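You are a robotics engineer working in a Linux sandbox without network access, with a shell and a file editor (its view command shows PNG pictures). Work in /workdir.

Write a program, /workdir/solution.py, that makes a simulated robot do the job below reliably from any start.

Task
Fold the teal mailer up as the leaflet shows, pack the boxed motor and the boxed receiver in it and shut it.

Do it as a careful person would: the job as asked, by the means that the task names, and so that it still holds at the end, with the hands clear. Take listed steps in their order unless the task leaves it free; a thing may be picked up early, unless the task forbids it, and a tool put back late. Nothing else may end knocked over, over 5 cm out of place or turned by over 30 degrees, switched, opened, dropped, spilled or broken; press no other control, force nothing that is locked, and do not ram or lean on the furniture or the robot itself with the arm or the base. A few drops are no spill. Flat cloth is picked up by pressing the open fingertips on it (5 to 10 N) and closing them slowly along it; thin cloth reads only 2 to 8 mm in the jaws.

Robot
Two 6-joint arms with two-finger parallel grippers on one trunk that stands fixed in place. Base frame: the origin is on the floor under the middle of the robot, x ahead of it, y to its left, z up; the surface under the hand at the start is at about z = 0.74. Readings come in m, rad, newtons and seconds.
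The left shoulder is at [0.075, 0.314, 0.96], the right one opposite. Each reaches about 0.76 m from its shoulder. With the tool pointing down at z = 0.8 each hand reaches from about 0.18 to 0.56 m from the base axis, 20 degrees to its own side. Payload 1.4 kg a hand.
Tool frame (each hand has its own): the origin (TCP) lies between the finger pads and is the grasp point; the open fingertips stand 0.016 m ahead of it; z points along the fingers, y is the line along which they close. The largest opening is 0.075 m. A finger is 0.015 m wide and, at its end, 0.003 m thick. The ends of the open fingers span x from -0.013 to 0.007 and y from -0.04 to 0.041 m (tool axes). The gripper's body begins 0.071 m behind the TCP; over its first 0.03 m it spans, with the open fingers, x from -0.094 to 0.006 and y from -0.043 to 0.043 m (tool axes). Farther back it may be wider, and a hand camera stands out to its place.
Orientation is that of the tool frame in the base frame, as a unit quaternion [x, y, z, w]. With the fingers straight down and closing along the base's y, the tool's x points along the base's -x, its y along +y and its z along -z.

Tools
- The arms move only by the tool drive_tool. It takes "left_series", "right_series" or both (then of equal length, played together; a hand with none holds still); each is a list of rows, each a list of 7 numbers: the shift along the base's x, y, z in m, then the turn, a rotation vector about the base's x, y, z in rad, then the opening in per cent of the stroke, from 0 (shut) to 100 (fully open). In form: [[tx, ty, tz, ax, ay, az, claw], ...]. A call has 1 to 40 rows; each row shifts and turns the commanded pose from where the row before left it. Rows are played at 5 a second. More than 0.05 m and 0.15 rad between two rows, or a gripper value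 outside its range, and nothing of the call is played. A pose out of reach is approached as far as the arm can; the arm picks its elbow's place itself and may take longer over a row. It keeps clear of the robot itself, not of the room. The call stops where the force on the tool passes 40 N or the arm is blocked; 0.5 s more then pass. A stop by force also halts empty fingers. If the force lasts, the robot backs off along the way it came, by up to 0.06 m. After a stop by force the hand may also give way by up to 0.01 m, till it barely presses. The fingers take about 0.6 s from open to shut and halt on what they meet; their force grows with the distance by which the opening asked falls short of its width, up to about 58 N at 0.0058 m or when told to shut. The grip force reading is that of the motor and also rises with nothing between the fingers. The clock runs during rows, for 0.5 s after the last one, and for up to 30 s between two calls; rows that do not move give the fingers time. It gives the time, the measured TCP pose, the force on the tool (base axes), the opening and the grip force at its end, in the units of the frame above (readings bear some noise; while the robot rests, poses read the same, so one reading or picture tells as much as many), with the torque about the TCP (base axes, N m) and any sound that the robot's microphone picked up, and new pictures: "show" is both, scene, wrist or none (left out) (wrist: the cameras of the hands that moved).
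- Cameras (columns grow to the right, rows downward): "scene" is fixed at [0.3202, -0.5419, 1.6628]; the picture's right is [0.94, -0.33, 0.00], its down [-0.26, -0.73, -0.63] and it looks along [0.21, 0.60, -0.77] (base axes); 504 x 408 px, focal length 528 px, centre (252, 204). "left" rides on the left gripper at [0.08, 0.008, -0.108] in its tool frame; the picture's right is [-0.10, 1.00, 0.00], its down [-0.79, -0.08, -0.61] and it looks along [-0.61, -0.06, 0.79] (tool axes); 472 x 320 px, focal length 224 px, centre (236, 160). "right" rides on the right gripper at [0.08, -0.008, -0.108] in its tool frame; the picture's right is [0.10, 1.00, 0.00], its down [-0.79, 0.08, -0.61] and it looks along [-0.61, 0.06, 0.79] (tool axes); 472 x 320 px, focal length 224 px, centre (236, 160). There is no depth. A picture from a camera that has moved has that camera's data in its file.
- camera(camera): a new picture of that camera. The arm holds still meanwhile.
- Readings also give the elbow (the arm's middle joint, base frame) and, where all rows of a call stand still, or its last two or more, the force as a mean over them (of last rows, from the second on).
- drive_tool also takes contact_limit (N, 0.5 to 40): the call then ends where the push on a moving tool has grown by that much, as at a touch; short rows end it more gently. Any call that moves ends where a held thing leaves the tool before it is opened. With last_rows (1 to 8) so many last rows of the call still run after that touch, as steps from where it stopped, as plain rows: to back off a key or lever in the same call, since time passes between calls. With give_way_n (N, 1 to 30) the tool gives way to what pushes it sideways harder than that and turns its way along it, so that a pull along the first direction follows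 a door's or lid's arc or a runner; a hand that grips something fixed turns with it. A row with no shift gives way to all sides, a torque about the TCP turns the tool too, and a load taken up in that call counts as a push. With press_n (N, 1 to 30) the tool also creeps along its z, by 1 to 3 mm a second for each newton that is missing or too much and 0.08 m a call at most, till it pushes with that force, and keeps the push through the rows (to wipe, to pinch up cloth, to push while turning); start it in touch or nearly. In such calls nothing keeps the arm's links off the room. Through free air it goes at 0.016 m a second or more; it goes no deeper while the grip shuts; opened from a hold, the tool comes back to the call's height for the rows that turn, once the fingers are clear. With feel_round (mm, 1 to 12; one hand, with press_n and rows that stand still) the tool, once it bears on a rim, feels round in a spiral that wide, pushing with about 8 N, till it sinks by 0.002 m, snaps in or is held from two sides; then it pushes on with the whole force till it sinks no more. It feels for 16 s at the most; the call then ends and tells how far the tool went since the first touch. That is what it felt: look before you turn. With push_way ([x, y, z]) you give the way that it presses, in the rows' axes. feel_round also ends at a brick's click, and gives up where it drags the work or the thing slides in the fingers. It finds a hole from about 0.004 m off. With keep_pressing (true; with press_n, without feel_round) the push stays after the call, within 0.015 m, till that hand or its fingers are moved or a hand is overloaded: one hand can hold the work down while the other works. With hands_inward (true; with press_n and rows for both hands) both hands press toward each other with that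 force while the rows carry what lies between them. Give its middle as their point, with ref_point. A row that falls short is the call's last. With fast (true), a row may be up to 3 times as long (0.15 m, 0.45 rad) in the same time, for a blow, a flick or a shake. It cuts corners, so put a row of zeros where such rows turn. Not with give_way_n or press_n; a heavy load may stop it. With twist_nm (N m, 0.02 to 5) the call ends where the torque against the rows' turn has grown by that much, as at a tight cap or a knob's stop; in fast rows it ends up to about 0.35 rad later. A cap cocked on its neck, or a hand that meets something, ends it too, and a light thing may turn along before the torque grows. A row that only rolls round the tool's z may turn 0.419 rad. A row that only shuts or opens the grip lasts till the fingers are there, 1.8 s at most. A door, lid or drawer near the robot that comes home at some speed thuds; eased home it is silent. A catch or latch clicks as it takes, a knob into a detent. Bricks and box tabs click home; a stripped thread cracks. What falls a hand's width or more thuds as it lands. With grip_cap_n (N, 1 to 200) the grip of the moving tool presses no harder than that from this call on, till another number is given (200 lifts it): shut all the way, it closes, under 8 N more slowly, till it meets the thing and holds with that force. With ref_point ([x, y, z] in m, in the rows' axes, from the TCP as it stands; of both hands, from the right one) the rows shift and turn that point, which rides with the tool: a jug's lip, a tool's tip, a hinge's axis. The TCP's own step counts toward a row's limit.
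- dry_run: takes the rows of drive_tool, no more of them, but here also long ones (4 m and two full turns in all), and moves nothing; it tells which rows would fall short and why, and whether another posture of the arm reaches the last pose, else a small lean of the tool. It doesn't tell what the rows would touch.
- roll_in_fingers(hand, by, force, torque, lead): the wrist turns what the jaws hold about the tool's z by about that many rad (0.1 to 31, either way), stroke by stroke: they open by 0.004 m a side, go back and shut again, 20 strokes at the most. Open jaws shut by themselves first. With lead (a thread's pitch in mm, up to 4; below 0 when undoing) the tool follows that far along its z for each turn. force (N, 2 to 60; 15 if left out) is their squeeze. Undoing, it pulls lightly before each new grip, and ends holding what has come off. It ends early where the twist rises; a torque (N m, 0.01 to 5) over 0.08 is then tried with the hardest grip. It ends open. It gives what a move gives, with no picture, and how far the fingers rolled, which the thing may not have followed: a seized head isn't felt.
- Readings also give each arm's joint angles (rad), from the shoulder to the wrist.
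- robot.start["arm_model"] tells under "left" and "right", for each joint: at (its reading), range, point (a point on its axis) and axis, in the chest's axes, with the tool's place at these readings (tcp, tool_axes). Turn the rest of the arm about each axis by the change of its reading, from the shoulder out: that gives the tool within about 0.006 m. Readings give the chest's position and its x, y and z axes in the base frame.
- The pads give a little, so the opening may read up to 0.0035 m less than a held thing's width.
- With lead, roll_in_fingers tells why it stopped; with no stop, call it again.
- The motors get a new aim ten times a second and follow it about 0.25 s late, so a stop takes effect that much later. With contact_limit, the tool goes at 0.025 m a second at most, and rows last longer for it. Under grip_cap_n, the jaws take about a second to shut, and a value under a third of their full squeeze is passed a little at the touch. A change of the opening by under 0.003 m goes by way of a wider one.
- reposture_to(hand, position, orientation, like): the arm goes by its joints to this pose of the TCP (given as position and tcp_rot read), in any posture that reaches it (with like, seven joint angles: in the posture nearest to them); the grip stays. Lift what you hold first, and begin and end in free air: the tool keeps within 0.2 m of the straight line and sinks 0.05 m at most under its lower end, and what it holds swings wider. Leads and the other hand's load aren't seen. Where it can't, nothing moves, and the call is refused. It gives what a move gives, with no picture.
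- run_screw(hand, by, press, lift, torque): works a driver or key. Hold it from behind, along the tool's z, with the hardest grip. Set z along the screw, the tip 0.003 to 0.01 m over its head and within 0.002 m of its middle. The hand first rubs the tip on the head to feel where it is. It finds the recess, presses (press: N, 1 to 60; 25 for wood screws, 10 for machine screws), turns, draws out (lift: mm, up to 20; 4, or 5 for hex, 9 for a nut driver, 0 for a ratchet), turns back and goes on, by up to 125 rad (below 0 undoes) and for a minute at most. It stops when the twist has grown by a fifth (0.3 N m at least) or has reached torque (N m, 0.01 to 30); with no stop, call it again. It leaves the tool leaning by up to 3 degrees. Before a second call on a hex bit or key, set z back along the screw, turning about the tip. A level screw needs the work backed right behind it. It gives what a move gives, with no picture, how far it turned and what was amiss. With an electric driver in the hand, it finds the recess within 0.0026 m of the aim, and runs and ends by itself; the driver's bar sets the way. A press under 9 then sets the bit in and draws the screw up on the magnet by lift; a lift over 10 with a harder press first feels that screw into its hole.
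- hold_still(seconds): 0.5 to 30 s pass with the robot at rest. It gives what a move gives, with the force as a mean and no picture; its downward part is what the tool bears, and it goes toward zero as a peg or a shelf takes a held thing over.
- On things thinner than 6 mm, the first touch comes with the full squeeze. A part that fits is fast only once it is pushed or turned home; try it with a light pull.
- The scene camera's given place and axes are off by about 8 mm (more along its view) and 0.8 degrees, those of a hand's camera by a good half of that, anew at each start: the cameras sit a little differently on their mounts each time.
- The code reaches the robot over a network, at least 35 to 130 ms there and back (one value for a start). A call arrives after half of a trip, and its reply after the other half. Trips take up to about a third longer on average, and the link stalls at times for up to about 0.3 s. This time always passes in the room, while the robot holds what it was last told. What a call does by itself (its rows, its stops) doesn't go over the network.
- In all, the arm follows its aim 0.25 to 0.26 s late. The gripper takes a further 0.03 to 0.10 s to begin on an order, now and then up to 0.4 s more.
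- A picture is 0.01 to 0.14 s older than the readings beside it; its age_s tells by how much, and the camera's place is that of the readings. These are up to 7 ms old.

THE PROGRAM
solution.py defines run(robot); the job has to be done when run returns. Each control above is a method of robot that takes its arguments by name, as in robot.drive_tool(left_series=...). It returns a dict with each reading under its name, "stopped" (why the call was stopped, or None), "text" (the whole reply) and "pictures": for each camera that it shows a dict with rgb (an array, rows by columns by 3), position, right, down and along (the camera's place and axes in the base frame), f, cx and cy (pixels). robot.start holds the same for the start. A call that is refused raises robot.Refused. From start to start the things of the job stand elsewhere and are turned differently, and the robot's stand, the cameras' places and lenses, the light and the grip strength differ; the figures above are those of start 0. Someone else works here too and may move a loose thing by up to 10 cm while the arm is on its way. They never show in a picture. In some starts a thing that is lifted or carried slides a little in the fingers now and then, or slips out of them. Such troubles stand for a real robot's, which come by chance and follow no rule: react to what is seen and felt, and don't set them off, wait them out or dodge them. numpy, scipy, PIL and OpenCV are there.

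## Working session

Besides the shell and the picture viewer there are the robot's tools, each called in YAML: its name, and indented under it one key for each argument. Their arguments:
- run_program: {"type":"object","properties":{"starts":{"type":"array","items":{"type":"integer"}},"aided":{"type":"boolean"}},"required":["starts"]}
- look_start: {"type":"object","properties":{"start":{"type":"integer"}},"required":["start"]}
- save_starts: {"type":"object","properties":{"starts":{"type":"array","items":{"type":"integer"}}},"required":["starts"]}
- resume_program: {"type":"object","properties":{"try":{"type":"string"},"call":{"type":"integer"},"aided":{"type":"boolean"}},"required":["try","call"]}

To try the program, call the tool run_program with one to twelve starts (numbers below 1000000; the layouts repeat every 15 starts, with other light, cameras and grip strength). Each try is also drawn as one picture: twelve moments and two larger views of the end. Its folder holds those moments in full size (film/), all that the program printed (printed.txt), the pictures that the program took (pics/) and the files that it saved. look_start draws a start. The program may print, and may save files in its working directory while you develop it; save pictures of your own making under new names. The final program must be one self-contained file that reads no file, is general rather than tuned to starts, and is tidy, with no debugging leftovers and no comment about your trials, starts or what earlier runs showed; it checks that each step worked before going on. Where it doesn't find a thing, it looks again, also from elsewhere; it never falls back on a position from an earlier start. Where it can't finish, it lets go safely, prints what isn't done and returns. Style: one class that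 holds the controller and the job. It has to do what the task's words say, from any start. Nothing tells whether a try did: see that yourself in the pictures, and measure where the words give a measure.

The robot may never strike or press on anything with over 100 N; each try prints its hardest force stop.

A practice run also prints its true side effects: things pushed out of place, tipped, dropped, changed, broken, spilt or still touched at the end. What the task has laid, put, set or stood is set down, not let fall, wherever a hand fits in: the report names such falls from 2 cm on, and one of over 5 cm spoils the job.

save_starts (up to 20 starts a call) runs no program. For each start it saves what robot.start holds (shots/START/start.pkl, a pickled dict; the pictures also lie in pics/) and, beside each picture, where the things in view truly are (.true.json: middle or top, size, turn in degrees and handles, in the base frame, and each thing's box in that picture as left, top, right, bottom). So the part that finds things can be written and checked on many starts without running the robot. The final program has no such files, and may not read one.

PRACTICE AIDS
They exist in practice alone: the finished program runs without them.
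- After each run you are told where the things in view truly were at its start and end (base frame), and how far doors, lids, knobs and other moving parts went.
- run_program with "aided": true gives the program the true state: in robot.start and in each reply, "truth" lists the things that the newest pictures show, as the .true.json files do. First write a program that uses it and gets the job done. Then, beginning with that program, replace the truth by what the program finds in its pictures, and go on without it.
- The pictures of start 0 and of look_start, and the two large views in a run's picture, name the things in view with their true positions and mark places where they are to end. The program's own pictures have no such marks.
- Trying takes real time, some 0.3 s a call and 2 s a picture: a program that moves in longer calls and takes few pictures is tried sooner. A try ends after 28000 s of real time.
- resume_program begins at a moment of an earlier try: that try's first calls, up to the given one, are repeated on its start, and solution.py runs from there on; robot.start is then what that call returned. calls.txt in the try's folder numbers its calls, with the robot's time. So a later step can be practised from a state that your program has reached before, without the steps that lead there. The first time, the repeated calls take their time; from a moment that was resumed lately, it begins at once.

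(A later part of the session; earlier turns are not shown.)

```bash
cd /workdir/src; cat 8_lid.py
```

```text
    # ---- Lid ----

    def fold_wing(self, side):
        """Fold a wing nearly flat and hold it there, until it springs back no farther than square."""
        def poker(degrees, force=0, gap=0):
            self.note(side, 'wing', degrees)
            self.expect('lid', lid + force * 3 * np.cos(np.radians(degrees)), 3)
            return self.against(side, 'wing', (109, 153), attitude(55, 85, 0, -20), force * Z, gap)

        for deeper in (3, 1.5, 5, 9)[:2 + self.tries]:
            start, lid = self.angle(('wing', side)), self.angle('lid')
            behind = poker(start, gap=6)
            self.move({side: [self.shifted(side, behind, (50, -10, 35)), self.shifted(side, behind, (30, 0, 6))]})
            self.move({side: [behind]}, 6)
            self.move({side: [poker(degrees, 1.6, -deeper * degrees / 158)
                              for degrees in np.linspace(start + 8, 158, 12)]}, 6)
            self.log('wing', deeper, self.peek(side, -side))  #D
            self.wait(10)
            self.move({side: [poker(135, 1), poker(112, .5), poker(92), poker(80, gap=8)]}, 10)
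            self.move({side: [self.shifted(side, poker(80, gap=8), (45, -5, 30))]})
            self.note(side, 'wing', 88)
            self.look(side)
            if self.angle(('wing', side)) + self.doubt(('wing', side)) > 88:
                return

    def closing(self):
        """How many degrees forward of upright the lid stands."""
        return self.angle('lid') + self.angle('back') - 90

    def set_lid(self, closing, tuck):
        """Expect the lid this many degrees forward of upright, and the tuck flap at its angle."""
        self.expect('lid', closing + 90 - self.angle('back'), 6)
        self.expect('tuck', tuck, 8)

    def tuck_grip(self, closing, tuck, down=0, opening=0, back=0):
        """A waypoint with the left hand's fingers about the tuck flap."""
        self.set_lid(closing, tuck)
        return self.pinch(LEFT, 'tuck', tuck, (48, 214), attitude(-90, 0, 90, -34), opening, back, push=-down * Z)

    def take_tuck(self):
        """Pinch the tuck flap from the left. Gives how far forward of upright it then stands."""
        def about(opening, x=48, y=214):
            return self.at(LEFT, carry(self.lie(LEFT, 'tuck'), (x, y, CARD / 2)), attitude(slope, 0, 90, -34), opening)

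        slope = np.clip(self.closing() + self.angle('tuck'), 4, 60)
        self.move({LEFT: [about(50, 150, 220), about(50, 95, 225)]})
        self.move({LEFT: [about(opening) for opening in (50, 25, 25, 14, 14, 0, 0, 0)]}, 8)
        self.log('tuck pinched', self.arms[LEFT].width, self.peek(RIGHT, 0))  #D
        self.require_card(LEFT, 'tuck flap')
        return slope

    def leave_tuck(self, closing, tuck):
        self.move({LEFT: [self.tuck_grip(closing, tuck, 0, opening) for opening in (0, 12, 30)]}, 6)
        self.move({LEFT: [self.tuck_grip(closing, tuck, 0, 30, 50)]}, 15)

    def crease_tuck(self):
        """Crease the tuck flap by a twist of the hand that pinches it, with the lid leaning back."""
        self.slide_mailer(self.target)
        self.clamp(RIGHT, -19)
        self.look(LEFT)
        closing = self.closing()
        slope, lean = self.take_tuck(), 34 + 6 * self.tries
        twist = np.linspace((closing, slope - closing, 2), (-lean, lean + 68, 5), 7)
        self.move({LEFT: [self.tuck_grip(*step) for step in twist]}, 6)
        self.log('tuck most', self.peek(RIGHT, 0))  #D
        self.wait(9)
        self.leave_tuck(-26, 61)
        self.release(RIGHT)
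        self.inspect()

    def tilt_lid(self):
        """Bring the lid forward by its tuck flap and hold it there, so that it springs back to upright."""
        self.take_tuck()
        self.move({LEFT: [self.tuck_grip(*step) for step in [(-15, 64, 6), (3, 62, 7), (20, 48, 5)]]}, 6)
        self.log('lid most', self.peek(RIGHT, 0))  #D
        self.wait(8)
        self.move({LEFT: [self.tuck_grip(10, 53, 2)]}, 6)
        self.leave_tuck(3, 56)
        self.inspect(14)

    def close_lid(self, side):
        """Take the lid and its tuck flap between two fingertips, lead the flap into the box and press the lid
        down. The other hand stands behind the back wall, so that the mailer cannot slide away."""
        def backstop(gap, force=0):
            return self.against(-side, 'back', (0, 86), attitude(54, 90, 0), force * Z, gap)

        def corner(closing, tuck, tilt, gap, force, forward=0, lift=0):
            self.set_lid(closing, tuck)
            axes, flap, lid = attitude(tilt, 0, 90, -33), self.lie(side, 'tuck'), self.lie(side, 'lid')
            across, normal = turn(X, tilt) @ Y, lid[:3, 2]
            front = carry(flap, (0, 222 - closing / 25, -self.ahead(axes, flap[:3, 2], 1)))
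            span = ((lid[:3, 3] - front) @ normal - self.ahead(axes, normal, 1) - gap) / (across @ normal)
            return self.at(side, front + across * span / 2 + lift * Z, axes, span - 2.5,
                           forward * normal - force * lid[:3, 1])

        def on_lid(closing, tilt, opening, down, forward=0):
            self.set_lid(closing, 80)
            axes, lid = attitude(tilt, 0, 90, -33), self.lie(side, 'lid')
            behind = carry(lid, (0, 154, -self.ahead(axes, lid[:3, 2], 1)))
            return self.at(side, behind - turn(X, tilt) @ Y * (opening / 2 + 1.25), axes, opening, (0, -forward, -down))

        way_in = [self.shifted(-side, backstop(0), shift) for shift in ((130, 10, 70), (70, 35, 45), (0, 22, 0))]
        self.move({-side: way_in})
        self.move({-side: [backstop(2)]}, 4)
        self.look(side, shift=3)
        start, tuck = self.closing(), self.angle('tuck')
        early = np.clip(start + 15, 12, 48)
        tilt = np.interp(early, (15, 34, 48), (-4, 8, 18))
        above = corner(start, tuck, tilt, 20, 0, lift=12)
        self.move({side: [self.shifted(side, above, (40, 0, 30)), above]}, 25)
        self.move({side: [corner(start, tuck, tilt, 20, .3)]}, 5)
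        gather = [corner(early - 3, 78, tilt, 15, 1.3, .4), corner(early, 97, tilt, 8, 2.4, .5),
                  corner(early + 3, 97, tilt, 0, 2.7, .8), corner(max(early + 3, 36), 97, max(tilt, 10), 0, 2.7, 1.3)]
        lead_in = [corner(max(early + 3, 46), 97, 17, 0, 2.7, 1.4), corner(56, 97, 21, 0, 2.7, 1.4),
                   corner(64, 97, 24, 0, 2.7, 1.1), corner(72, 93, 24, 0, 2.7, 1.1)]
        press = [on_lid(75, 17, 58, 5), on_lid(78, 9, 66, 8), on_lid(83, 3, 68, 9)]
        try:
            self.steer({side: gather}, 5, 18, 10, 8.5)
            self.steer({side: lead_in, -side: [backstop(0, 1.3)] * len(lead_in)}, 5, 18, 13, 8.5)
            self.steer({side: press}, 4, 30, (5, 5, 0))
            self.move({side: [on_lid(88, 3, 68, 9, 1), on_lid(92, 3, 68, 8, 1.3)]}, 4)
            self.log('lid down', self.tip(side), self.peek(side))  #D
            self.wait(10)
        except Failed as trouble:
            print(f'The lid does not go in: {trouble}.')
            self.log('TROUBLE lid', trouble)  #D
            self.set_lid(15, 68)
        self.move({side: [self.here(side, rise * Z, 68) for rise in (0, 25)], -side: way_in[-1:]}, 6)
        self.log('let go', self.peek(side))  #D
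        self.move({side: [self.here(side, 90 * Z)]})
        self.move({-side: way_in[1::-1]})
        self.inspect()

    def press_lid(self):
        """Press the lid down near its front edge and hold it there, so that its crease takes a set."""
        def presser(closing, force=0, gap=0):
            self.set_lid(closing, 175 - closing)
            return self.against(RIGHT, 'lid', (0, 166), attitude(0, 0, 90, -25), force * (Z + .18 * Y), gap)

        start = min(self.closing(), 78)
        near = presser(start, gap=12)
        self.move({RIGHT: [self.shifted(RIGHT, near, (20, 0, 50)), near]})
        self.move({RIGHT: [presser(start, 1), presser(92, 6)]}, 3)
        self.log('lid pressed', self.tip(RIGHT), self.peek(LEFT))  #D
        self.wait(15)
        self.move({RIGHT: [presser(90), presser(90, gap=25)]}, 4)
        self.move({RIGHT: [self.here(RIGHT, 70 * Z)]})
        self.inspect()

    def square_up(self):
        """Squeeze the front and back walls upright; their ears stick in the side walls and keep them so."""
        def pads(front, back, force=0, gap=0):
            self.expect('front', front, 3)
            self.expect('back', back, 3)
            return {RIGHT: self.against(RIGHT, 'front', (-20, -90), attitude(50, 25, 75, -12), force * Z, gap),
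                    LEFT: self.against(LEFT, 'back', (17, 94), attitude(50, 90, 0, 5), force * Z, gap)}

        def go(pace, *steps):
            self.move({side: [step[side] for step in steps] for side in HANDS}, pace)

        front, back = (min(self.angle(name), 80) for name in ('front', 'back'))
        near = pads(front, back, gap=12)
        above = {RIGHT: self.shifted(RIGHT, near[RIGHT], (30, 5, 60)),
                 LEFT: self.shifted(LEFT, near[LEFT], (60, 5, 70))}
        go(35, above, near)
        go(3, pads(front, back, gap=4), pads(front, back, .5), pads(92, 92, 6.5))
        self.log('squeezed', self.peek(RIGHT, LEFT))  #D
        self.wait(15)
        go(3, pads(90, 90, 3), pads(90, 90), pads(90, 88, gap=18))
        go(35, above)
        self.set_lid(90, 85)
        self.inspect()
```

View /workdir/runs/121_start139/film.png

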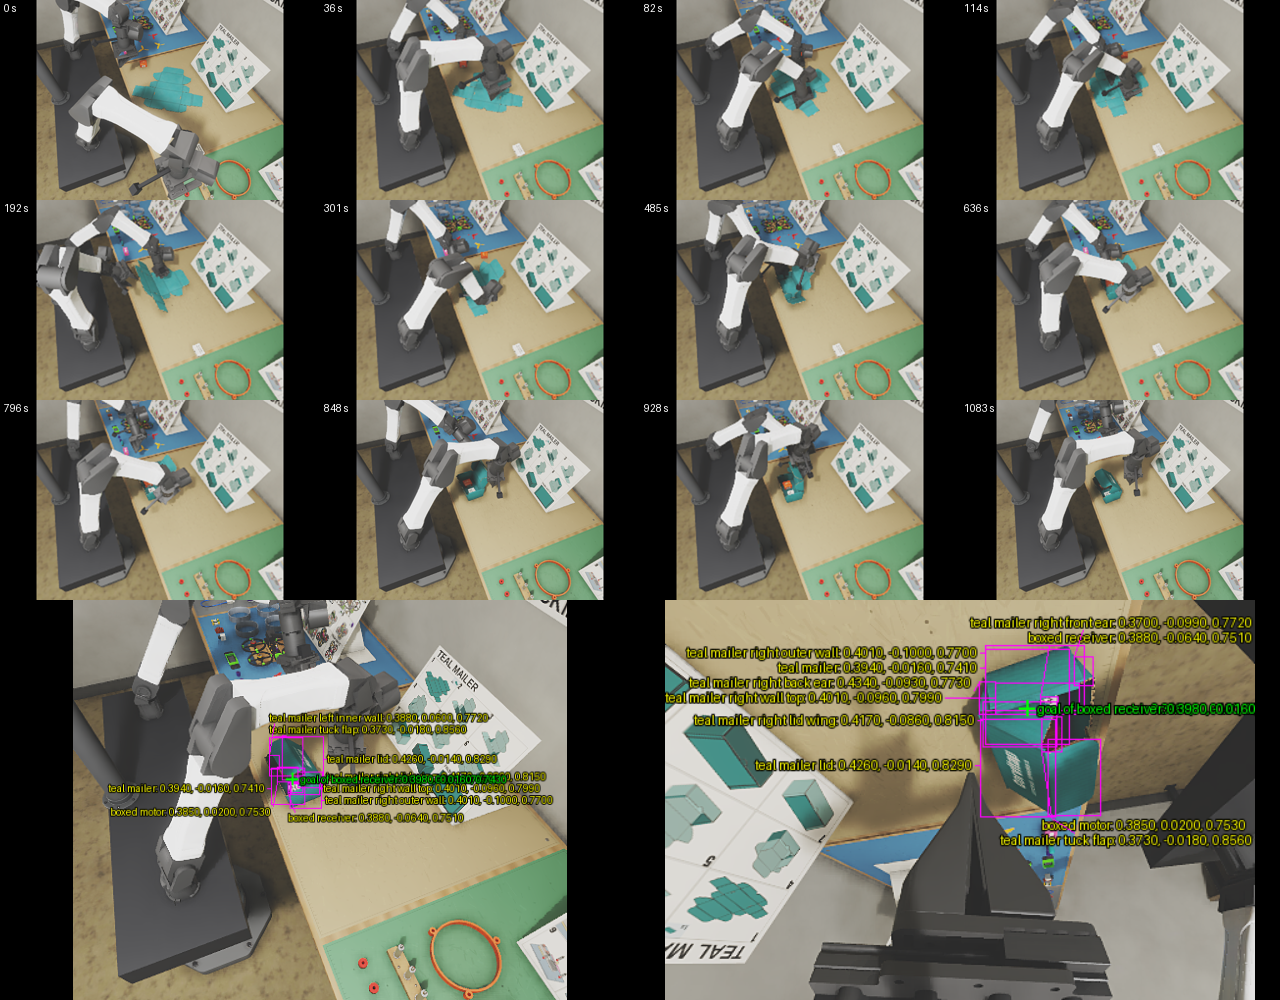

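```bash
cd /workdir; grep -n -E "BOX|TRY put|box|grip|packed|slip" runs/121_start139/log.txt | cut -c1-260; cat src/4_boxes.py; sed -n 78,90p runs/121_start141/log.txt | cut -c1-250
```

```text
9:28 BOX motor [0, 1, -1] 1.00 [435.6 203.9] 78 err [-9.4 -4.1] 1 z [0.74, 0.76] 
10:28 BOX receiver [0, 1, -1] 1.00 [ 495.3 -451.2] 92 err [-4.7  3.8] 2 z [0.74, 0.756] 
11:30 BOX motor [-1] 1.25 [435.7 206.9] 76 err [-9.3 -1.1] -1 z [0.74, 0.76] 
13:32 BOX motor [-1] 1.08 [435.  206.5] 171 err [-10.   -1.5] 4 z [0.74, 0.76] 
14:43 BOX motor [-1] 1.24 [599.9 242. ] 73 err [-7.1  3. ] 1 z [0.74, 0.76] 
15:45 BOX receiver [1] 1.23 [ 496.6 -453.7] 92 err [-3.4  1.3] 2 z [0.74, 0.756] 
93:323 BOX motor [-1] 1.25 [592.5 245.8] 73 err [-14.5   6.8] 1 z [0.74, 0.76] 
95:325 BOX motor [-1] 1.30 [592.1 242. ] 72 err [-14.9   3. ] 0 z [0.74, 0.76] 
97:338 BOX motor [-1] 1.00 [412.5  32.2] 1 err [-10.5   1.2] 0 z [0.743, 0.763] 
99:342 TRY put the motor in the mailer 0 margin 38.2
100:344 BOX receiver [1] 1.22 [ 494.6 -446.3] 93 err [-5.4  8.7] 3 z [0.74, 0.756] 
102:346 BOX receiver [1] 1.27 [ 497.  -446.3] 92 err [-3.   8.7] 2 z [0.74, 0.756] 
104:359 BOX receiver [1] 0.99 [417.1 -41.5] 92 err [-7.9  3.5] 1 z [0.743, 0.759] 
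106:363 TRY put the receiver in the mailer 0 margin 30.4

    # ---- Finding the boxes ----

    @staticmethod
    def box_colour(view, name):
        """An image that rises by about 1 from the surroundings to the box."""
        red, green, blue = np.moveaxis(view.rgb, 2, 0)
        if name == 'motor':
            redness, yellowness = np.log((red + 15) / (green + 15)), np.log((green + 15) / (blue + 15))
            mat = (redness + yellowness > 0) & (redness > -.15) & (view.hidden == 0)
            orange = np.clip((redness - np.median(np.r_[redness[mat], .08]) - .05) / .2, 0, 1.6)
            orange = np.float32(orange * np.clip(yellowness / .1 + 1.2, 0, 1))
            within = np.zeros(red.shape, np.uint8)
            for outline in cv2.findContours(np.uint8(orange > .4), cv2.RETR_EXTERNAL, cv2.CHAIN_APPROX_SIMPLE)[0]:
                if np.ptp(outline, axis=0).max() < 130:
                    cv2.fillConvexPoly(within, cv2.convexHull(outline), 1)
            glare = np.float32(within * (blue > 70) * (np.abs(yellowness - .03) < .12) * (redness > -.1))
            return cv2.morphologyEx(np.maximum(orange, glare), cv2.MORPH_CLOSE, np.ones((3, 3)))
        white = np.minimum(np.minimum(red, green), blue)
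        return (np.log(white + 20) - .4 * np.log(275 - white)) / .33

    def box_scores(self, view, name, colour, places, slack):
        """How well a box at each x, y and yaw matches a view: 1 if its outline and its top show clearly."""
        half = np.array(BOXES[name]) / 2
        normals = np.repeat([X, Y, -X, -Y], 7, 0)
        rim = (normals + cross(Z, normals) * np.tile(np.linspace(-.85, .85, 7), 4)[:, None]) * half
        top = np.array([(x, y, 0) for x in np.linspace(-.6, .6, 7) for y in np.linspace(-.5, .5, 5)]) * half
        axes = Rotation.from_rotvec(places[:, 2:] * Z).as_matrix().transpose(0, 2, 1)
        middles = np.c_[places[:, :2], np.full(len(places), TABLE + 2 * half[2])][:, None]
        rim, normals, top = rim @ axes + middles, normals @ axes, top @ axes + middles
        sight = rim - self.camera_of(view)[:3, 3]
        if name == 'motor':
            rim[..., 2] -= 2 * half[2] * (np.sum(sight * normals, 2) < 0)
        step = normals * (slack + 1.2 * np.linalg.norm(sight, axis=2, keepdims=True) / view.focal)
        inner, outer, top = (self.sample(colour, self.project(view, points), np.nan)
                             for points in (rim - step, rim + step, top))
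        sides = np.nan_to_num(np.clip(inner - outer, -1, 1)).reshape(-1, 4, 7).mean(2)
        if name == 'motor':
            top = top - np.median(np.nan_to_num(outer), 1)[:, None]
        else:
            top = 2 * (np.median(np.nan_to_num(inner), 1)[:, None] - top)
        top = np.clip(1.6 * np.nan_to_num(np.clip(top, -1, 1)).mean(1), 0, 1)
        return .5 * sides.mean(1) + .25 * np.sort(sides, 1)[:, :2].mean(1) + .25 * top

    def spot_box(self, view, name, middle, half):
        """The likeliest places of a box within `half` mm of a point, best first, with their scores."""
        colour, cell = self.box_colour(view, name), 4
        plan = np.uint8(self.from_above(view, 10 * colour, middle, half + 40, cell, BOXES[name][2]))
        seen = self.from_above(view, 1 - view.hidden, middle, half + 40, cell, BOXES[name][2])
        odd = np.float32(plan) - cv2.medianBlur(plan, 25)
        odd = cv2.GaussianBlur(np.minimum(np.maximum(odd, -odd / 3), 15) * seen, (0, 0), 3.5)[10:-10, 10:-10]
        peaks = np.argwhere((odd == cv2.dilate(odd, np.ones((9, 9)))) & (odd > 2))
        colour[view.hidden > 0] = np.nan
        found = []
        for peak in sorted(peaks, key=lambda peak: -odd[tuple(peak)])[:40]:
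            place = np.r_[middle[:2] + peak * cell - half, 0]
            for step, turns in ((5, range(0, 180, 15)), (1.5, range(-9, 10, 3)), (.5, range(-3, 4))):
                shifts = step * np.arange(-3, 4)
                trials = place + np.stack(np.meshgrid(shifts, shifts, np.radians(turns)), -1).reshape(-1, 3)
                scores = self.box_scores(view, name, colour, trials, .8 + step / 2)
                place = trials[scores > scores.max() - .01].mean(0) if step < 1 else trials[np.argmax(scores)]
                if scores.max() < .2:
                    break
            top = np.r_[place[:2], TABLE + BOXES[name][2]] + 8 * np.array([X, Y, -X, -Y])
            teal = self.sample(view.teal, self.project(view, top))
            found.append((scores.max() - .15 * teal.min(), place))
        return sorted(found, key=lambda pair: -pair[0])

    def note_box(self, name, views, middle, half, least, bonus=0):
        """Keep the best place at which the views show a box, if clearly enough; the expected place has a bonus."""
        def credit(place):
            return bonus * (np.linalg.norm(place[:2] - middle[:2]) < 12) - .15 * (self.room(place[None])[0] < 15)

        found = [(score + credit(place), place)
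                 for view in views for score, place in self.spot_box(view, name, middle, half)]
        score, place = max(found, key=lambda pair: pair[0], default=(0, None))
        self.log_box(name, views, score, place, middle, half)  #D
        if score > least:
            self.boxes[name] = place
        return score > least

    def survey(self, number):
        """Views of the whole mat from one of the lookouts."""
        place, angles = LOOKOUTS[number % len(LOOKOUTS)]
        origin = self.square_frame((0, 0))
        self.travel({side: [self.at(side, place, attitude(*angles), STROKE, origin=origin)] for side in HANDS})
        return [self.take(side) for side in (SCENE, RIGHT, LEFT)]

    def find_box(self, name, views=None):
        """Look for a box all over the mat."""
        for number in range(2 * len(LOOKOUTS)):
            views = views or self.survey(number)
            if self.note_box(name, views, np.array([470, 0]), 520, .75 if number < len(LOOKOUTS) else .55):
                return
            views = None
        raise Failed(f'the {name} is nowhere to be seen')

    # ---- Handling the boxes ----

    def box_grip(self, grip, place, rise=0, opening=0, down=0, back=0):
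        """A waypoint with the fingertips about a box, or above it."""
        origin = self.mailer(np.r_[place[:2], place[2] + grip.quarter * np.pi / 2])
        return self.at(grip.side, (back + 4 * np.sin(np.radians(grip.skew)), 0, GRIP_HEIGHT + rise),
                       attitude(0, 0, 90, grip.skew), opening, -down * Z, origin)

    def strain(self, grip, place):
        """How awkward a grip is for its arm; infinite if it is out of reach or touches the mailer."""
        arm = self.arms[grip.side]
        try:
            joints = np.array([self.joints_for(arm, self.box_grip(grip, place, rise).pose, USUAL_POSTURE)
                               for rise in (0, 90)])
        except Failed:
            return np.inf
        hand = carry(self.box_grip(grip, place).pose, self.hand_corners)
        local = carry(np.linalg.inv(self.mailer()), hand)
        crowded = self.angle('back') > 30 and (np.abs(local[:, :2] - (0, 25)) < (92, 88)).all(1).any()
        easy = (EASY_JOINTS[0] <= joints).all() and (joints <= EASY_JOINTS[1]).all()
        if crowded or not easy or self.trunk_room(arm, joints[0]) < 0:
            return np.inf
        return np.sum((2 * (joints[0] - EASY_JOINTS.mean(0)) / np.ptp(EASY_JOINTS, axis=0)) ** 2)

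    def box_grips(self, name, place, for_packing=False):
        """The ways to take hold of a box, easiest first; far away also askew, so that the jaws turn the box."""
        side = RIGHT if place[1] < 0 else LEFT
        choices = [(range(4), (0, -10, -20, -30, -40)), (np.add.outer(range(4), (-.22, 0, .22)).flat, (-38, -46))]
        if for_packing:
            choices = [((0, 2) if name == 'receiver' else range(4), (-10, -20, -30))]
        for quarters, skews in choices:
            grips = [SimpleNamespace(side=side, quarter=quarter, skew=skew) for quarter in quarters for skew in skews]
            for grip in grips:
                grip.width = BOXES[name][1 - round(grip.quarter) % 2]
                grip.cost = (self.strain(grip, place) + abs(grip.skew + 10) / 40 + grip.width / 20
                             + (grip.quarter % 1 > 0))
            grips = sorted((grip for grip in grips if grip.cost < np.inf), key=lambda grip: grip.cost)
            if grips:
                break
        return grips

    def approach_box(self, name):
        """Bring the nearer hand over a box, searching for the box anew if it is gone. Tells whether it got there."""
        for number in range(4):
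            place = self.boxes[name]
            grips = self.box_grips(name, place)
            if not grips:
                return False
            grip = grips[number * len(grips) // 4]
            self.travel({grip.side: [self.box_grip(grip, place, 110, STROKE, back=5 - grip.skew)]})
            if self.note_box(name, [self.take(grip.side)], place, 120, .65, .25):
                return bool(self.box_grips(name, self.boxes[name]))
            self.find_box(name)
        raise Failed(f'the {name} is not where it was seen')

    def pick_box(self, name, grip):
        """Lift a box off the table. Tells whether the hand holds it."""
        side, seen = grip.side, self.boxes[name]
        for rise, back in BOX_VIEWS:
            self.travel({side: [self.box_grip(grip, seen, 90, STROKE), self.box_grip(grip, seen, rise, STROKE, 0, back)]})
            if self.note_box(name, [self.take(side)], seen, 40, .6, .3):
                break
        else:
            return False
        place = self.boxes[name]
        place[2] = seen[2] + wrap(place[2] - seen[2], np.pi / 2 if name == 'motor' else np.pi)
        if np.linalg.norm((place - seen) * (1, 1, 60)) > 22:
            return False
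        self.move({side: [self.box_grip(grip, place, rise, STROKE) for rise in (40, 25, 0)]}, 8)
        if self.tip(side)[2] < GRIP_HEIGHT + 6:
            self.move({side: [self.box_grip(grip, place)] * 7}, grip_cap_n=BOX_SQUEEZE)
        if self.holds(grip):
            self.move({side: [self.box_grip(grip, place, 30)]}, 8)
        if not self.holds(grip):
            self.withdraw(side)
            return False
        return True

    def holds(self, grip):
        """Whether the jaws stand as far apart as the box is wide."""
        return abs(self.arms[grip.side].width - grip.width + 1) < 5

    def withdraw(self, side, opening=STROKE):
        """Open the fingers and lift them straight up."""
        self.move({side: [self.here(side, opening=opening)] * 4}, grip_cap_n=200)
        self.move({side: [self.here(side, 25 * Z)]}, 8)
        self.move({side: [self.here(side, 80 * Z)]})

    def set_box(self, grip, place, level=0):
        """Lower a held box until it rests, and let go. Tells whether it was held until then."""
        for rise, down, pace in ((12, 0, 10), (0, 3, 3)):
            if self.holds(grip):
                self.move({grip.side: [self.box_grip(grip, place, level + rise),
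                                       self.box_grip(grip, place, level + rise, down=down)]}, pace)
                self.require(self.tip(grip.side)[2] < 50 or not self.holds(grip), 'the box rests on a wall')
        held = self.holds(grip)
        self.withdraw(grip.side, grip.width + 5 if held else 0)
        return held

    def shift_box(self, name, grip, deliver):
        """Pick a box up and deliver it to a new place; if that fails, put it back."""
        if not self.pick_box(name, grip):
            return
        try:
            deliver()
        except Failed:
            if self.holds(grip):
                self.resume_aim(grip.side)
                self.move({grip.side: [self.here(grip.side, 40 * Z), self.box_grip(grip, self.boxes[name], 85)]}, 20)
                self.set_box(grip, self.boxes[name])
            raise

    def parking(self, name):
        """A grip on a box, and a place out of the way from which it can be packed."""
        place = self.boxes[name]
        grips = self.box_grips(name, place)
        outward = 1 if place[1] > 0 else -1
        spots = np.array([(x, outward * y) for x in range(440, 640, 10) for y in range(170, 400, 10)], float)
        costs = (np.linalg.norm(spots - (self.target[0] + 100, outward * 290), axis=1)
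                 - 12 * self.merit(name, spots) + 12 * np.maximum(38 - self.room(spots), 0))
        for spot in spots[np.argsort(costs)[:20]]:
            for yaw in sorted(range(0, 360, 15), key=lambda yaw: abs(wrap(yaw + 15 * outward, 180))):
                goal = np.r_[spot, np.radians(yaw)]
                for grip in grips:
                    if (abs(wrap(goal[2] - place[2], 2 * np.pi)) < 2 and self.strain(grip, goal) < np.inf
                            and self.box_grips(name, goal, for_packing=True)):
                        return grip, goal
        raise Failed(f'there is no place to put the {name} aside')

    def park_box(self, name):
        """Move a box to where it is out of the way."""
        def deliver():
            self.move({grip.side: [self.box_grip(grip, goal, 30)]}, 20)
            if self.set_box(grip, goal):
                self.boxes[name] = goal

        grip, goal = self.parking(name)
        self.log('park', name, vars(grip), self.boxes[name], goal)  #D
        self.shift_box(name, grip, deliver)

    def clear_mat(self):
        """Put aside the boxes that lie in the way of the blank or of the hands."""
        for name in BOXES:
            enough = -6
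            for _ in range(7):
                self.require(self.approach_box(name), f'the {name} is out of reach')
                if self.merit(name, self.boxes[name][None, :2])[0] > enough:
                    break
                self.park_box(name)
                enough = min(enough, self.merit(name, self.parking(name)[1][None, :2])[0] - 20)
            else:
                raise Failed(f'the {name} could not be put aside')

    def in_mailer(self, name):
        """A box's x and y in the mailer's frame."""
        return carry(np.linalg.inv(self.mailer()), (*self.boxes[name][:2], TABLE))[:2]

    def depth_in_mailer(self, name):
        """By how many mm a box's middle lies within the mailer's walls."""
        return min((72, 42) - np.abs(self.in_mailer(name)))

    def stow_box(self, name, grip):
        """Carry the held box over the mailer and set it down in the half away from the other box."""
        def inside(x):
            return np.r_[carry(self.mailer(), (x, 1, 0))[:2], self.state[2]]

        other, = set(BOXES) - {name}
        side, square = grip.side, SimpleNamespace(**{**vars(grip), 'quarter': 0})
        divide = 0 if self.depth_in_mailer(other) > 0 else self.in_mailer(name)[0]
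        slot = -34 if self.in_mailer(other)[0] > divide else 34
        self.move({side: [self.box_grip(grip, self.boxes[name], 70),
                          self.box_grip(square, inside(side * 190), 85)]}, 20)
        if self.holds(grip):
            self.look(-side)
            self.move({side: [self.box_grip(square, inside(slot), 85)]}, 20)
        held = self.set_box(square, inside(slot), CARD)
        self.move({side: [self.at(side, (side * slot - 25, 0, 115), attitude(0, 0, 90), STROKE)]})
        if held:
            self.boxes[name] = inside(slot)
        seen = self.note_box(name, [self.take(side)], inside(slot), 40, .55)
        self.stand_by(side)
        if not held and not seen:
            self.find_box(name)

    def pack_box(self, name):
        """Put a box in the mailer, or first where it can be gripped for that."""
        if not self.approach_box(name):
            if self.depth_in_mailer(name) < 0:
                self.require(abs(self.boxes[name][1]) < 220, f'the {name} is out of reach')
                self.inspect()
                self.slide_mailer((self.target[0], -140 * np.sign(self.boxes[name][1])))
            return
        grips = self.box_grips(name, self.boxes[name], for_packing=True)
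        if not grips or abs(self.state[1]) > 70 and abs(self.boxes[name][1]) < 200:
            self.park_box(name)
        elif abs(self.state[1]) > 70:
            self.inspect()
            self.slide_mailer(self.target)
        else:
            self.log('pack', name, vars(grips[0]))  #D
            self.shift_box(name, grips[0], partial(self.stow_box, name, grips[0]))
            if self.depth_in_mailer(name) > 0:
                self.inspect()
266 MARK right t=513
271 LOOK [-1] 0.74/178 [412.1  -0.1] -87.4 d [ 0.1 -3. ] front=82(82) back=83(82) lid=-22(-21) Rfe=90(89) Rbe=90(89) Ro=90(89) Rt=90(90) Ri=90(90) Lfe=92 Lbe=83 Lo=39
275 (90, 75, 10) [0.409, -0.011, 0.742] -89.0 front=81.8 back=81.5 Rfe=89.2 Rbe=89.2 Ro=89.4 Rt=90.0 Ri=90.5 Lfe=96.0 Lbe=95.7 Lo=91.1 Lt=82.9 Li=10.6
277 (88, 90, 60) [0.409, -0.011, 0.742] -89.0 front=81.8 back=81.5 Rfe=89.2 Rbe=89.2 Ro=89.4 Rt=89.9 Ri=90.5 Lfe=93.3 Lbe=92.8 Lo=90.2 Lt=89.6 Li=65.2
282 stroked 4 4 10 [82.  -8.7 13.1] 9.50 False [0.411, -0.013, 0.741] -90.0 front=81.8 back=81.4 Rfe=89.2 Rbe=89.2 Ro=89.4 Rt=89.7 Ri=90.8 Lfe=90.0 Lbe=90.0 Lo=90.4 Lt=72.7 Li=107.5
283   l [83.3 -9.4  6.5] e [  4.9 -11.4  -6.6] F [0.4 0.9 1.5] w18 stopped in row 5 (left hand): the force on the tool passed its limit at 40 N (the readings are from after the stop); the commanded pose is now the measured one GAP 35
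283 TROUBLE lock the left wall an arm was stopped on its way 
296 LOOK [1, -1] 0.75/410 [414.5   3.1] -87.8 d [2.5 3.2] front=81 back=83 lid=-23 Rfe=90(89) Rbe=90(89) Ro=90(89) Rt=90(89) Ri=90(91) Lfe=92~8(89) Lbe=83~8(89) Lo=90(90) Lt=92~6(74) Li=60~8(104)
296 TRY lock the left wall 0 margin -97.9
301 LOOK [-1] 0.68/153 [415.5   1.1] -87.6 d [ 0.9 -2. ] front=81(82) back=83(81) lid=-23(-21) Rfe=90(89) Rbe=90(89) Ro=90(89) Rt=90(89) Ri=90(91) Lfe=92~8 Lbe=83~8 Lo=89 Lt=92~6(75) Li=60~8(104)
305 (90, 75, 10) [0.411, -0.011, 0.742] -90.0 front=81.8 back=80.9 Rfe=89.2 Rbe=89.2 Ro=89.4 Rt=89.2 Ri=91.3 Lfe=89.3 Lbe=89.3 Lo=89.6 Lt=75.2 Li=103.9
307 (88, 90, 60) [0.411, -0.011, 0.742] -90.0 front=81.8 back=80.9 Rfe=89.2 Rbe=89.2 Ro=89.4 Rt=89.2 Ri=91.3 Lfe=89.3 Lbe=89.3 Lo=89.6 Lt=75.2 Li=103.8
311   l [82.6 -2.2  5.5] e [ 1.5 -4.2 -7.5] F [ 1.2 -2.1 -4.4] w10 heard: click
```

```bash
cd /workdir; sed -n 88,112p runs/121_start139/log.txt | cut -c1-200; cat src/dev.py; ls runs/121_start139 | head -30; ls runs/121_start139/pics | wc -l
```

```text
311 pressed [0.415, -0.004, 0.741] -89.0 front=79.2 Rfe=89.2 Rbe=89.2 Ro=89.4 Rt=83.8 Ri=96.7 Lfe=89.6 Lbe=89.6 Lo=90.1 Lt=82.3 Li=96.9
321 LOOK [1, -1] 0.82/312 [417.7   0.6] -88.4 d [-4.3  0.6] front=79 back=80 lid=-21 Rfe=90(89) Rbe=90(89) Ro=90(89) Rt=90(83) Ri=90(96) Lfe=94(89) Lbe=84(89) Lo=90(89) Lt=87~4(81) Li=92~4(98)
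321 TRY lock the left wall 0 margin 28.7
321 MARK left t=616
321 MARK s5 t=616
323 BOX motor [-1] 1.25 [592.5 245.8] 73 err [-14.5   6.8] 1 z [0.74, 0.76] 
323 pack motor {'side': -1, 'quarter': 3, 'skew': -30, 'width': 46, 'cost': np.float64(3.0272166745402576)}
325 BOX motor [-1] 1.30 [592.1 242. ] 72 err [-14.9   3. ] 0 z [0.74, 0.76] 
330 LOOK [1] 0.94/195 [417.9   1.5] -88.4 d [0.2 0.9] front=79 back=80 lid=-21 Rfe=90(89) Rbe=90(89) Ro=90(89) Rt=90(83) Ri=90(96) Lfe=90(89) Lbe=90(89) Lo=90(89) Lt=90(81) Li=90(98)
338 BOX motor [-1] 1.00 [412.5  32.2] 1 err [-10.5   1.2] 0 z [0.743, 0.763] 
342 LOOK [1, -1] 0.83/343 [417.3   2.3] -88.3 d [-0.6  0.8] front=79 back=80 lid=-21 Rfe=90(89) Rbe=90(89) Ro=90(89) Rt=90(83) Ri=90(96) Lfe=90(89) Lbe=90(89) Lo=90(89) Lt=90(81) Li=90(98)
342 TRY put the motor in the mailer 0 margin 38.2
344 BOX receiver [1] 1.22 [ 494.6 -446.3] 93 err [-5.4  8.7] 3 z [0.74, 0.756] 
344 pack receiver {'side': 1, 'quarter': 0, 'skew': -10, 'width': 36, 'cost': np.float64(3.0177328933196312)}
346 BOX receiver [1] 1.27 [ 497.  -446.3] 92 err [-3.   8.7] 2 z [0.74, 0.756] 
351 LOOK [-1] 0.69/144 [417.9  -0.5] -88.1 d [ 0.7 -2.8] front=79 back=80 lid=-21(-20) Rfe=90(89) Rbe=90(89) Ro=91(89) Rt=90(83) Ri=90(96) Lfe=90(89) Lbe=90(89) Lo=90(89) Lt=90(81) Li=90(98)
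359 BOX receiver [1] 0.99 [417.1 -41.5] 92 err [-7.9  3.5] 1 z [0.743, 0.759] 
363 LOOK [1, -1] 0.83/342 [417.    0.2] -88.5 d [-0.9  0.7] front=79 back=81 lid=-21 Rfe=90(89) Rbe=90(89) Ro=91(89) Rt=90(83) Ri=90(96) Lfe=90(89) Lbe=90(89) Lo=90(89) Lt=90(81) Li=90(98)
363 TRY put the receiver in the mailer 0 margin 30.4
363 MARK s6 t=685
365 front held 2.40
367 LOOK [1] 0.93/176 [414.    0.6] -88.5 d [-3.   0.4] front=79(79) back=81(79) lid=-21(-20) Rfe=90(89) Rbe=90 Ro=91(89) Rt=90(83) Ri=90(96) Lfe=90(89) Lbe=90(89) Lo=89(89) Lt=90(81) Li=90(98)
372 wing 3 [0.425, -0.003, 0.742] -87.0 front=79.1 back=78.8 lid=-26.6 tuck=-1.3 Rbe=89.2 Rw=143.0 Ro=89.4 Rt=83.3 Ri=95.9 Lfe=89.2 Lbe=89.2 Lo=89.4 Lt=81.3 Li=97.9
376 LOOK [1] 0.93/136 [417.3   2.7] -86.7 d [3.3 2.2] front=79(79) back=80(78) lid=-21 Rfe=90(89) Rbe=90(89) Rw=86(85) Ro=91(89) Rt=90(83) Ri=90(96) Lfe=90(89) Lbe=90(89) Lo=89(89) Lt=90(81) Li=90(98)
381 wing 1.50 [0.425, -0.003, 0.741] -88.0 front=78.9 back=78.0 lid=-27.3 tuck=-1.3 Rbe=89.2 Rw=152.3 Ro=89.4 Rt=83.3 Ri=95.9 Lfe=89.2 Lbe=89.2 Lo=89.4 Lt=81.3 Li=97.9
    # ---- development ----
    calls = 0
    clicked = False
    fallen = False
    locked = set()
    tries = 0
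    verbose = False
    verbose2 = False
    truth = {}
    out = None

    def log(self, *a):
        if MailerJob.out is None:
            MailerJob.out = open('log.txt', 'w')
        f = lambda v: np.array2string(v, precision=1, suppress_small=True, max_line_width=200) if isinstance(v, np.ndarray) else (f'{v:.2f}' if isinstance(v, float) else str(v))
        print(self.calls, *map(f, a), file=MailerJob.out, flush=True)

    def keep_truth(self, reply):
        for t in reply.get('truth') or []:
            self.truth[t['name']] = dict(t, call=self.calls)

    def true_angles(self, since):
        out = {}
        for p in PANELS[1:]:
            n = p if isinstance(p, str) else HANDS[p[1]] + ' ' + p[0]
            n = n.replace('wing', 'lid wing').replace('top', 'wall top').replace('outer', 'outer wall').replace('inner', 'inner wall')
            n = {'front': 'front wall', 'back': 'back wall', 'tuck': 'tuck flap'}.get(n, n)
            t = self.truth.get('teal mailer ' + n)
            if t and t['call'] > since:
                out[p] = t['now']
        return out

    @staticmethod
    def short(p):
        return p if isinstance(p, str) else 'RL'[p[1] < 0] + ''.join(w[0] for w in p[0].split())

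    def trace(self, paths):
        M = self.mailer()
        if getattr(self, 'leaned', 0) > .03:
            self.log('LEAN', list(paths), np.degrees(self.leaned))
        self.leaned = 0
        for side in paths if self.verbose or self.reading['stopped'] or 'heard' in self.reading['text'] or 'approached' in self.reading['text'] else ():
            arm = self.arms[side]
            mirror = np.array([side, 1, 1])
            err = (self.true_pose(arm, arm.joints)[:3, 3] - arm.goal[:3, 3]) @ M[:3, :3] * mirror
            ex = [l[:260].replace("out of reach, approached as far as the arm can","OOR") for l in self.reading['text'].split('\n') if not l.startswith(('left_', 'right_', 'left joints', 'right joints', 'time_s', 'chest', 'stops so far'))]
            self.log(' ', arm.name[0], self.tip(side), 'e', err, 'F', self.felt(side) @ M[:3, :3] * mirror, 'w%.0f' % arm.width, *ex, *(['GAP %.0f' % self.gap()] if self.gap() < 35 else []))

    def mark(self, name):
        import pickle
        d = {k: v for k, v in vars(self).items() if k not in ('robot', 'reading', 'panel_map', 'edge_points', 'edge_normals', 'edge_owners', 'edge_is_cut')}
        pickle.dump(d, open(f'mark_{name}.pkl', 'wb'))
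        self.log('MARK', name, 't=%.0f' % self.reading['time_s'])

    def overlay(self, view, state, name):
        im = cv2.resize(np.uint8(255 * (view.rgb / 255) ** .8), None, fx=2, fy=2, interpolation=cv2.INTER_CUBIC)
        if hasattr(view, 'hits') and len(view.hits) == len(view.edges.points):
            for p, h in zip(self.visible_edges(view, state).pixels if 0 else view.edges.pixels, view.hits):
                cv2.circle(im, tuple(np.int32((p * 2 + .5) * 8)), 8, (255, 255, 0) if h else (255, 0, 0), -1, shift=3)
        cv2.drawContours(im, cv2.findContours(cv2.resize(view.hidden, None, fx=2, fy=2), cv2.RETR_LIST, cv2.CHAIN_APPROX_SIMPLE)[0], -1, (120, 120, 255))
        cv2.imwrite(name, im[..., ::-1])

    def save_look(self, views, spread, true):
        import pickle
        vs = [dict(vars(v), rgb=np.uint8(v.rgb), teal=None, tint=None, evidence=None) for v in views]
        pickle.dump((vs, self.state.copy(), spread, true), open(f'look_{self.calls:03d}.pkl', 'wb'))

    def report(self, views, fit, true):
        d = (fit.state[:2] - self.state[:2])
        a = np.degrees(fit.state[3:]); sd = np.degrees(np.sqrt(np.diag(fit.spread)[3:]))
        txt = ' '.join(f"{self.short(p)}={v:.0f}" + (f"~{s:.0f}" if s > 2.5 else '') + (f"({true[p]:.0f})" if p in true else '') for p, v, s in zip(PANELS[1:], a, sd) if abs(v) > 2.5 or abs(true.get(p, 0)) > 1.5)
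        self.log('LOOK', [v.side for v in views], '%.2f/%d' % (fit.share, fit.sought.sum()), fit.state[:2], '%.1f' % wrap(np.degrees(fit.state[2])), 'd', d, txt)
        for v in views:
            self.overlay(v, fit.state, f'v{self.calls:03d}_{HANDS.get(v.side, "scene")[0]}.jpg')

    def log_box(self, name, views, score, place, middle, half):
        t = self.truth.get('boxed ' + name)
        if score < 1.0:
            import pickle
            pickle.dump(([dict(vars(v), rgb=np.uint8(v.rgb), teal=None, tint=None, evidence=None) for v in views], name, middle, half, t, score), open(f'box_{self.calls:03d}_{name}.pkl', 'wb'))
        if place is None:
            return self.log('BOX', name, 'none')
        self.log('BOX', name, [v.side for v in views], '%.2f' % score, place[:2], '%.0f' % np.degrees(place[2]), *([
            'err', place[:2] - np.array(t['centre'][:2]) * 1e3, '%.0f' % wrap(np.degrees(place[2]) - t['yaw'], 90 if name == 'motor' else 180),
            'z', t['foot_top_z'], 'OLD' * (t['call'] < self.calls - 2)] if t else []))

    def peek(self, *sides):
        since = self.calls
        for side in sides:
            self.calls += 1
            self.keep_truth(self.robot.camera(camera=HANDS.get(side, 'scene')))
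        t = self.truth.get('teal mailer', {})
        return ' '.join([str(t.get('centre')), str(t.get('yaw'))] + [f'{self.short(p)}={a:.1f}' for p, a in self.true_angles(since).items() if abs(a) > .45])

    _clouds = {}

    def cloud(self, w):
        from scipy.spatial import ConvexHull
        w = int(round(w / 5) * 5)
        if w not in self._clouds:
            P = []
            for piece in self.hand_shape(w):
                for t in piece[ConvexHull(piece).simplices].astype(float):
                    n = int(max(np.linalg.norm(t[0] - t[1]), np.linalg.norm(t[0] - t[2]), np.linalg.norm(t[1] - t[2])) / 9) + 1
                    P += [t[0] + (t[1] - t[0]) * i / n + (t[2] - t[0]) * j / n for i in range(n + 1) for j in range(n + 1 - i)]
            P = np.array(P)
            self._clouds[w] = P[np.unique(np.round(P / 8), axis=0, return_index=True)[1]]
        return self._clouds[w]

    def body(self, arm, joints):
        pose, p, ax = self.chain(arm, joints)
        links = np.vstack([np.linspace(a, b, 14) for a, b in [(p[2], p[3]), (p[3], p[4]), (p[4], p[5]), (p[4] - 30 * ax[4], p[4] + 30 * ax[4])]])
        return carry(pose, self.cloud(arm.width)), links

    def gap(self, joints=None):
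        from scipy.spatial import cKDTree
        if joints is None:
            shift = lambda arm: self.true_pose(arm, arm.joints) @ np.linalg.inv(self.chain(arm, arm.joints)[0])
            a, b = [[carry(shift(arm), q) for q in self.body(arm, arm.joints)] for arm in self.arms.values()]
        else:
            a, b = [self.body(arm, q) for arm, q in zip(self.arms.values(), joints)]
        return min(cKDTree(a[i]).query(b[k], distance_upper_bound=160)[0].min() - 36 * (i + k) for i in (0, 1) for k in (0, 1))


    def felt(self, side):
        """The force that the tip exerts, from how far the joints trail their aims (base axes)."""
        arm = self.arms[side]
        trail = self.solve(arm, arm.aim, arm.joints)[0] - arm.joints - FRICTION * arm.way
        return np.linalg.lstsq(self.levers(arm, arm.joints) / (STIFFNESS * FRICTION)[:, None],
                               trail / FRICTION, rcond=None)[0]

box_359_receiver.pkl
calls.txt
film
film.png
log.txt
look_100.pkl
look_107.pkl
look_117.pkl
look_131.pkl
look_146.pkl
look_158.pkl
look_169.pkl
look_176.pkl
look_182.pkl
look_193.pkl
look_200.pkl
look_206.pkl
look_220.pkl
look_224.pkl
look_238.pkl
look_242.pkl
look_248.pkl
look_254.pkl
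look_271.pkl
look_283.pkl
look_288.pkl
look_308.pkl
look_321.pkl
look_330.pkl
look_342.pkl
408
```

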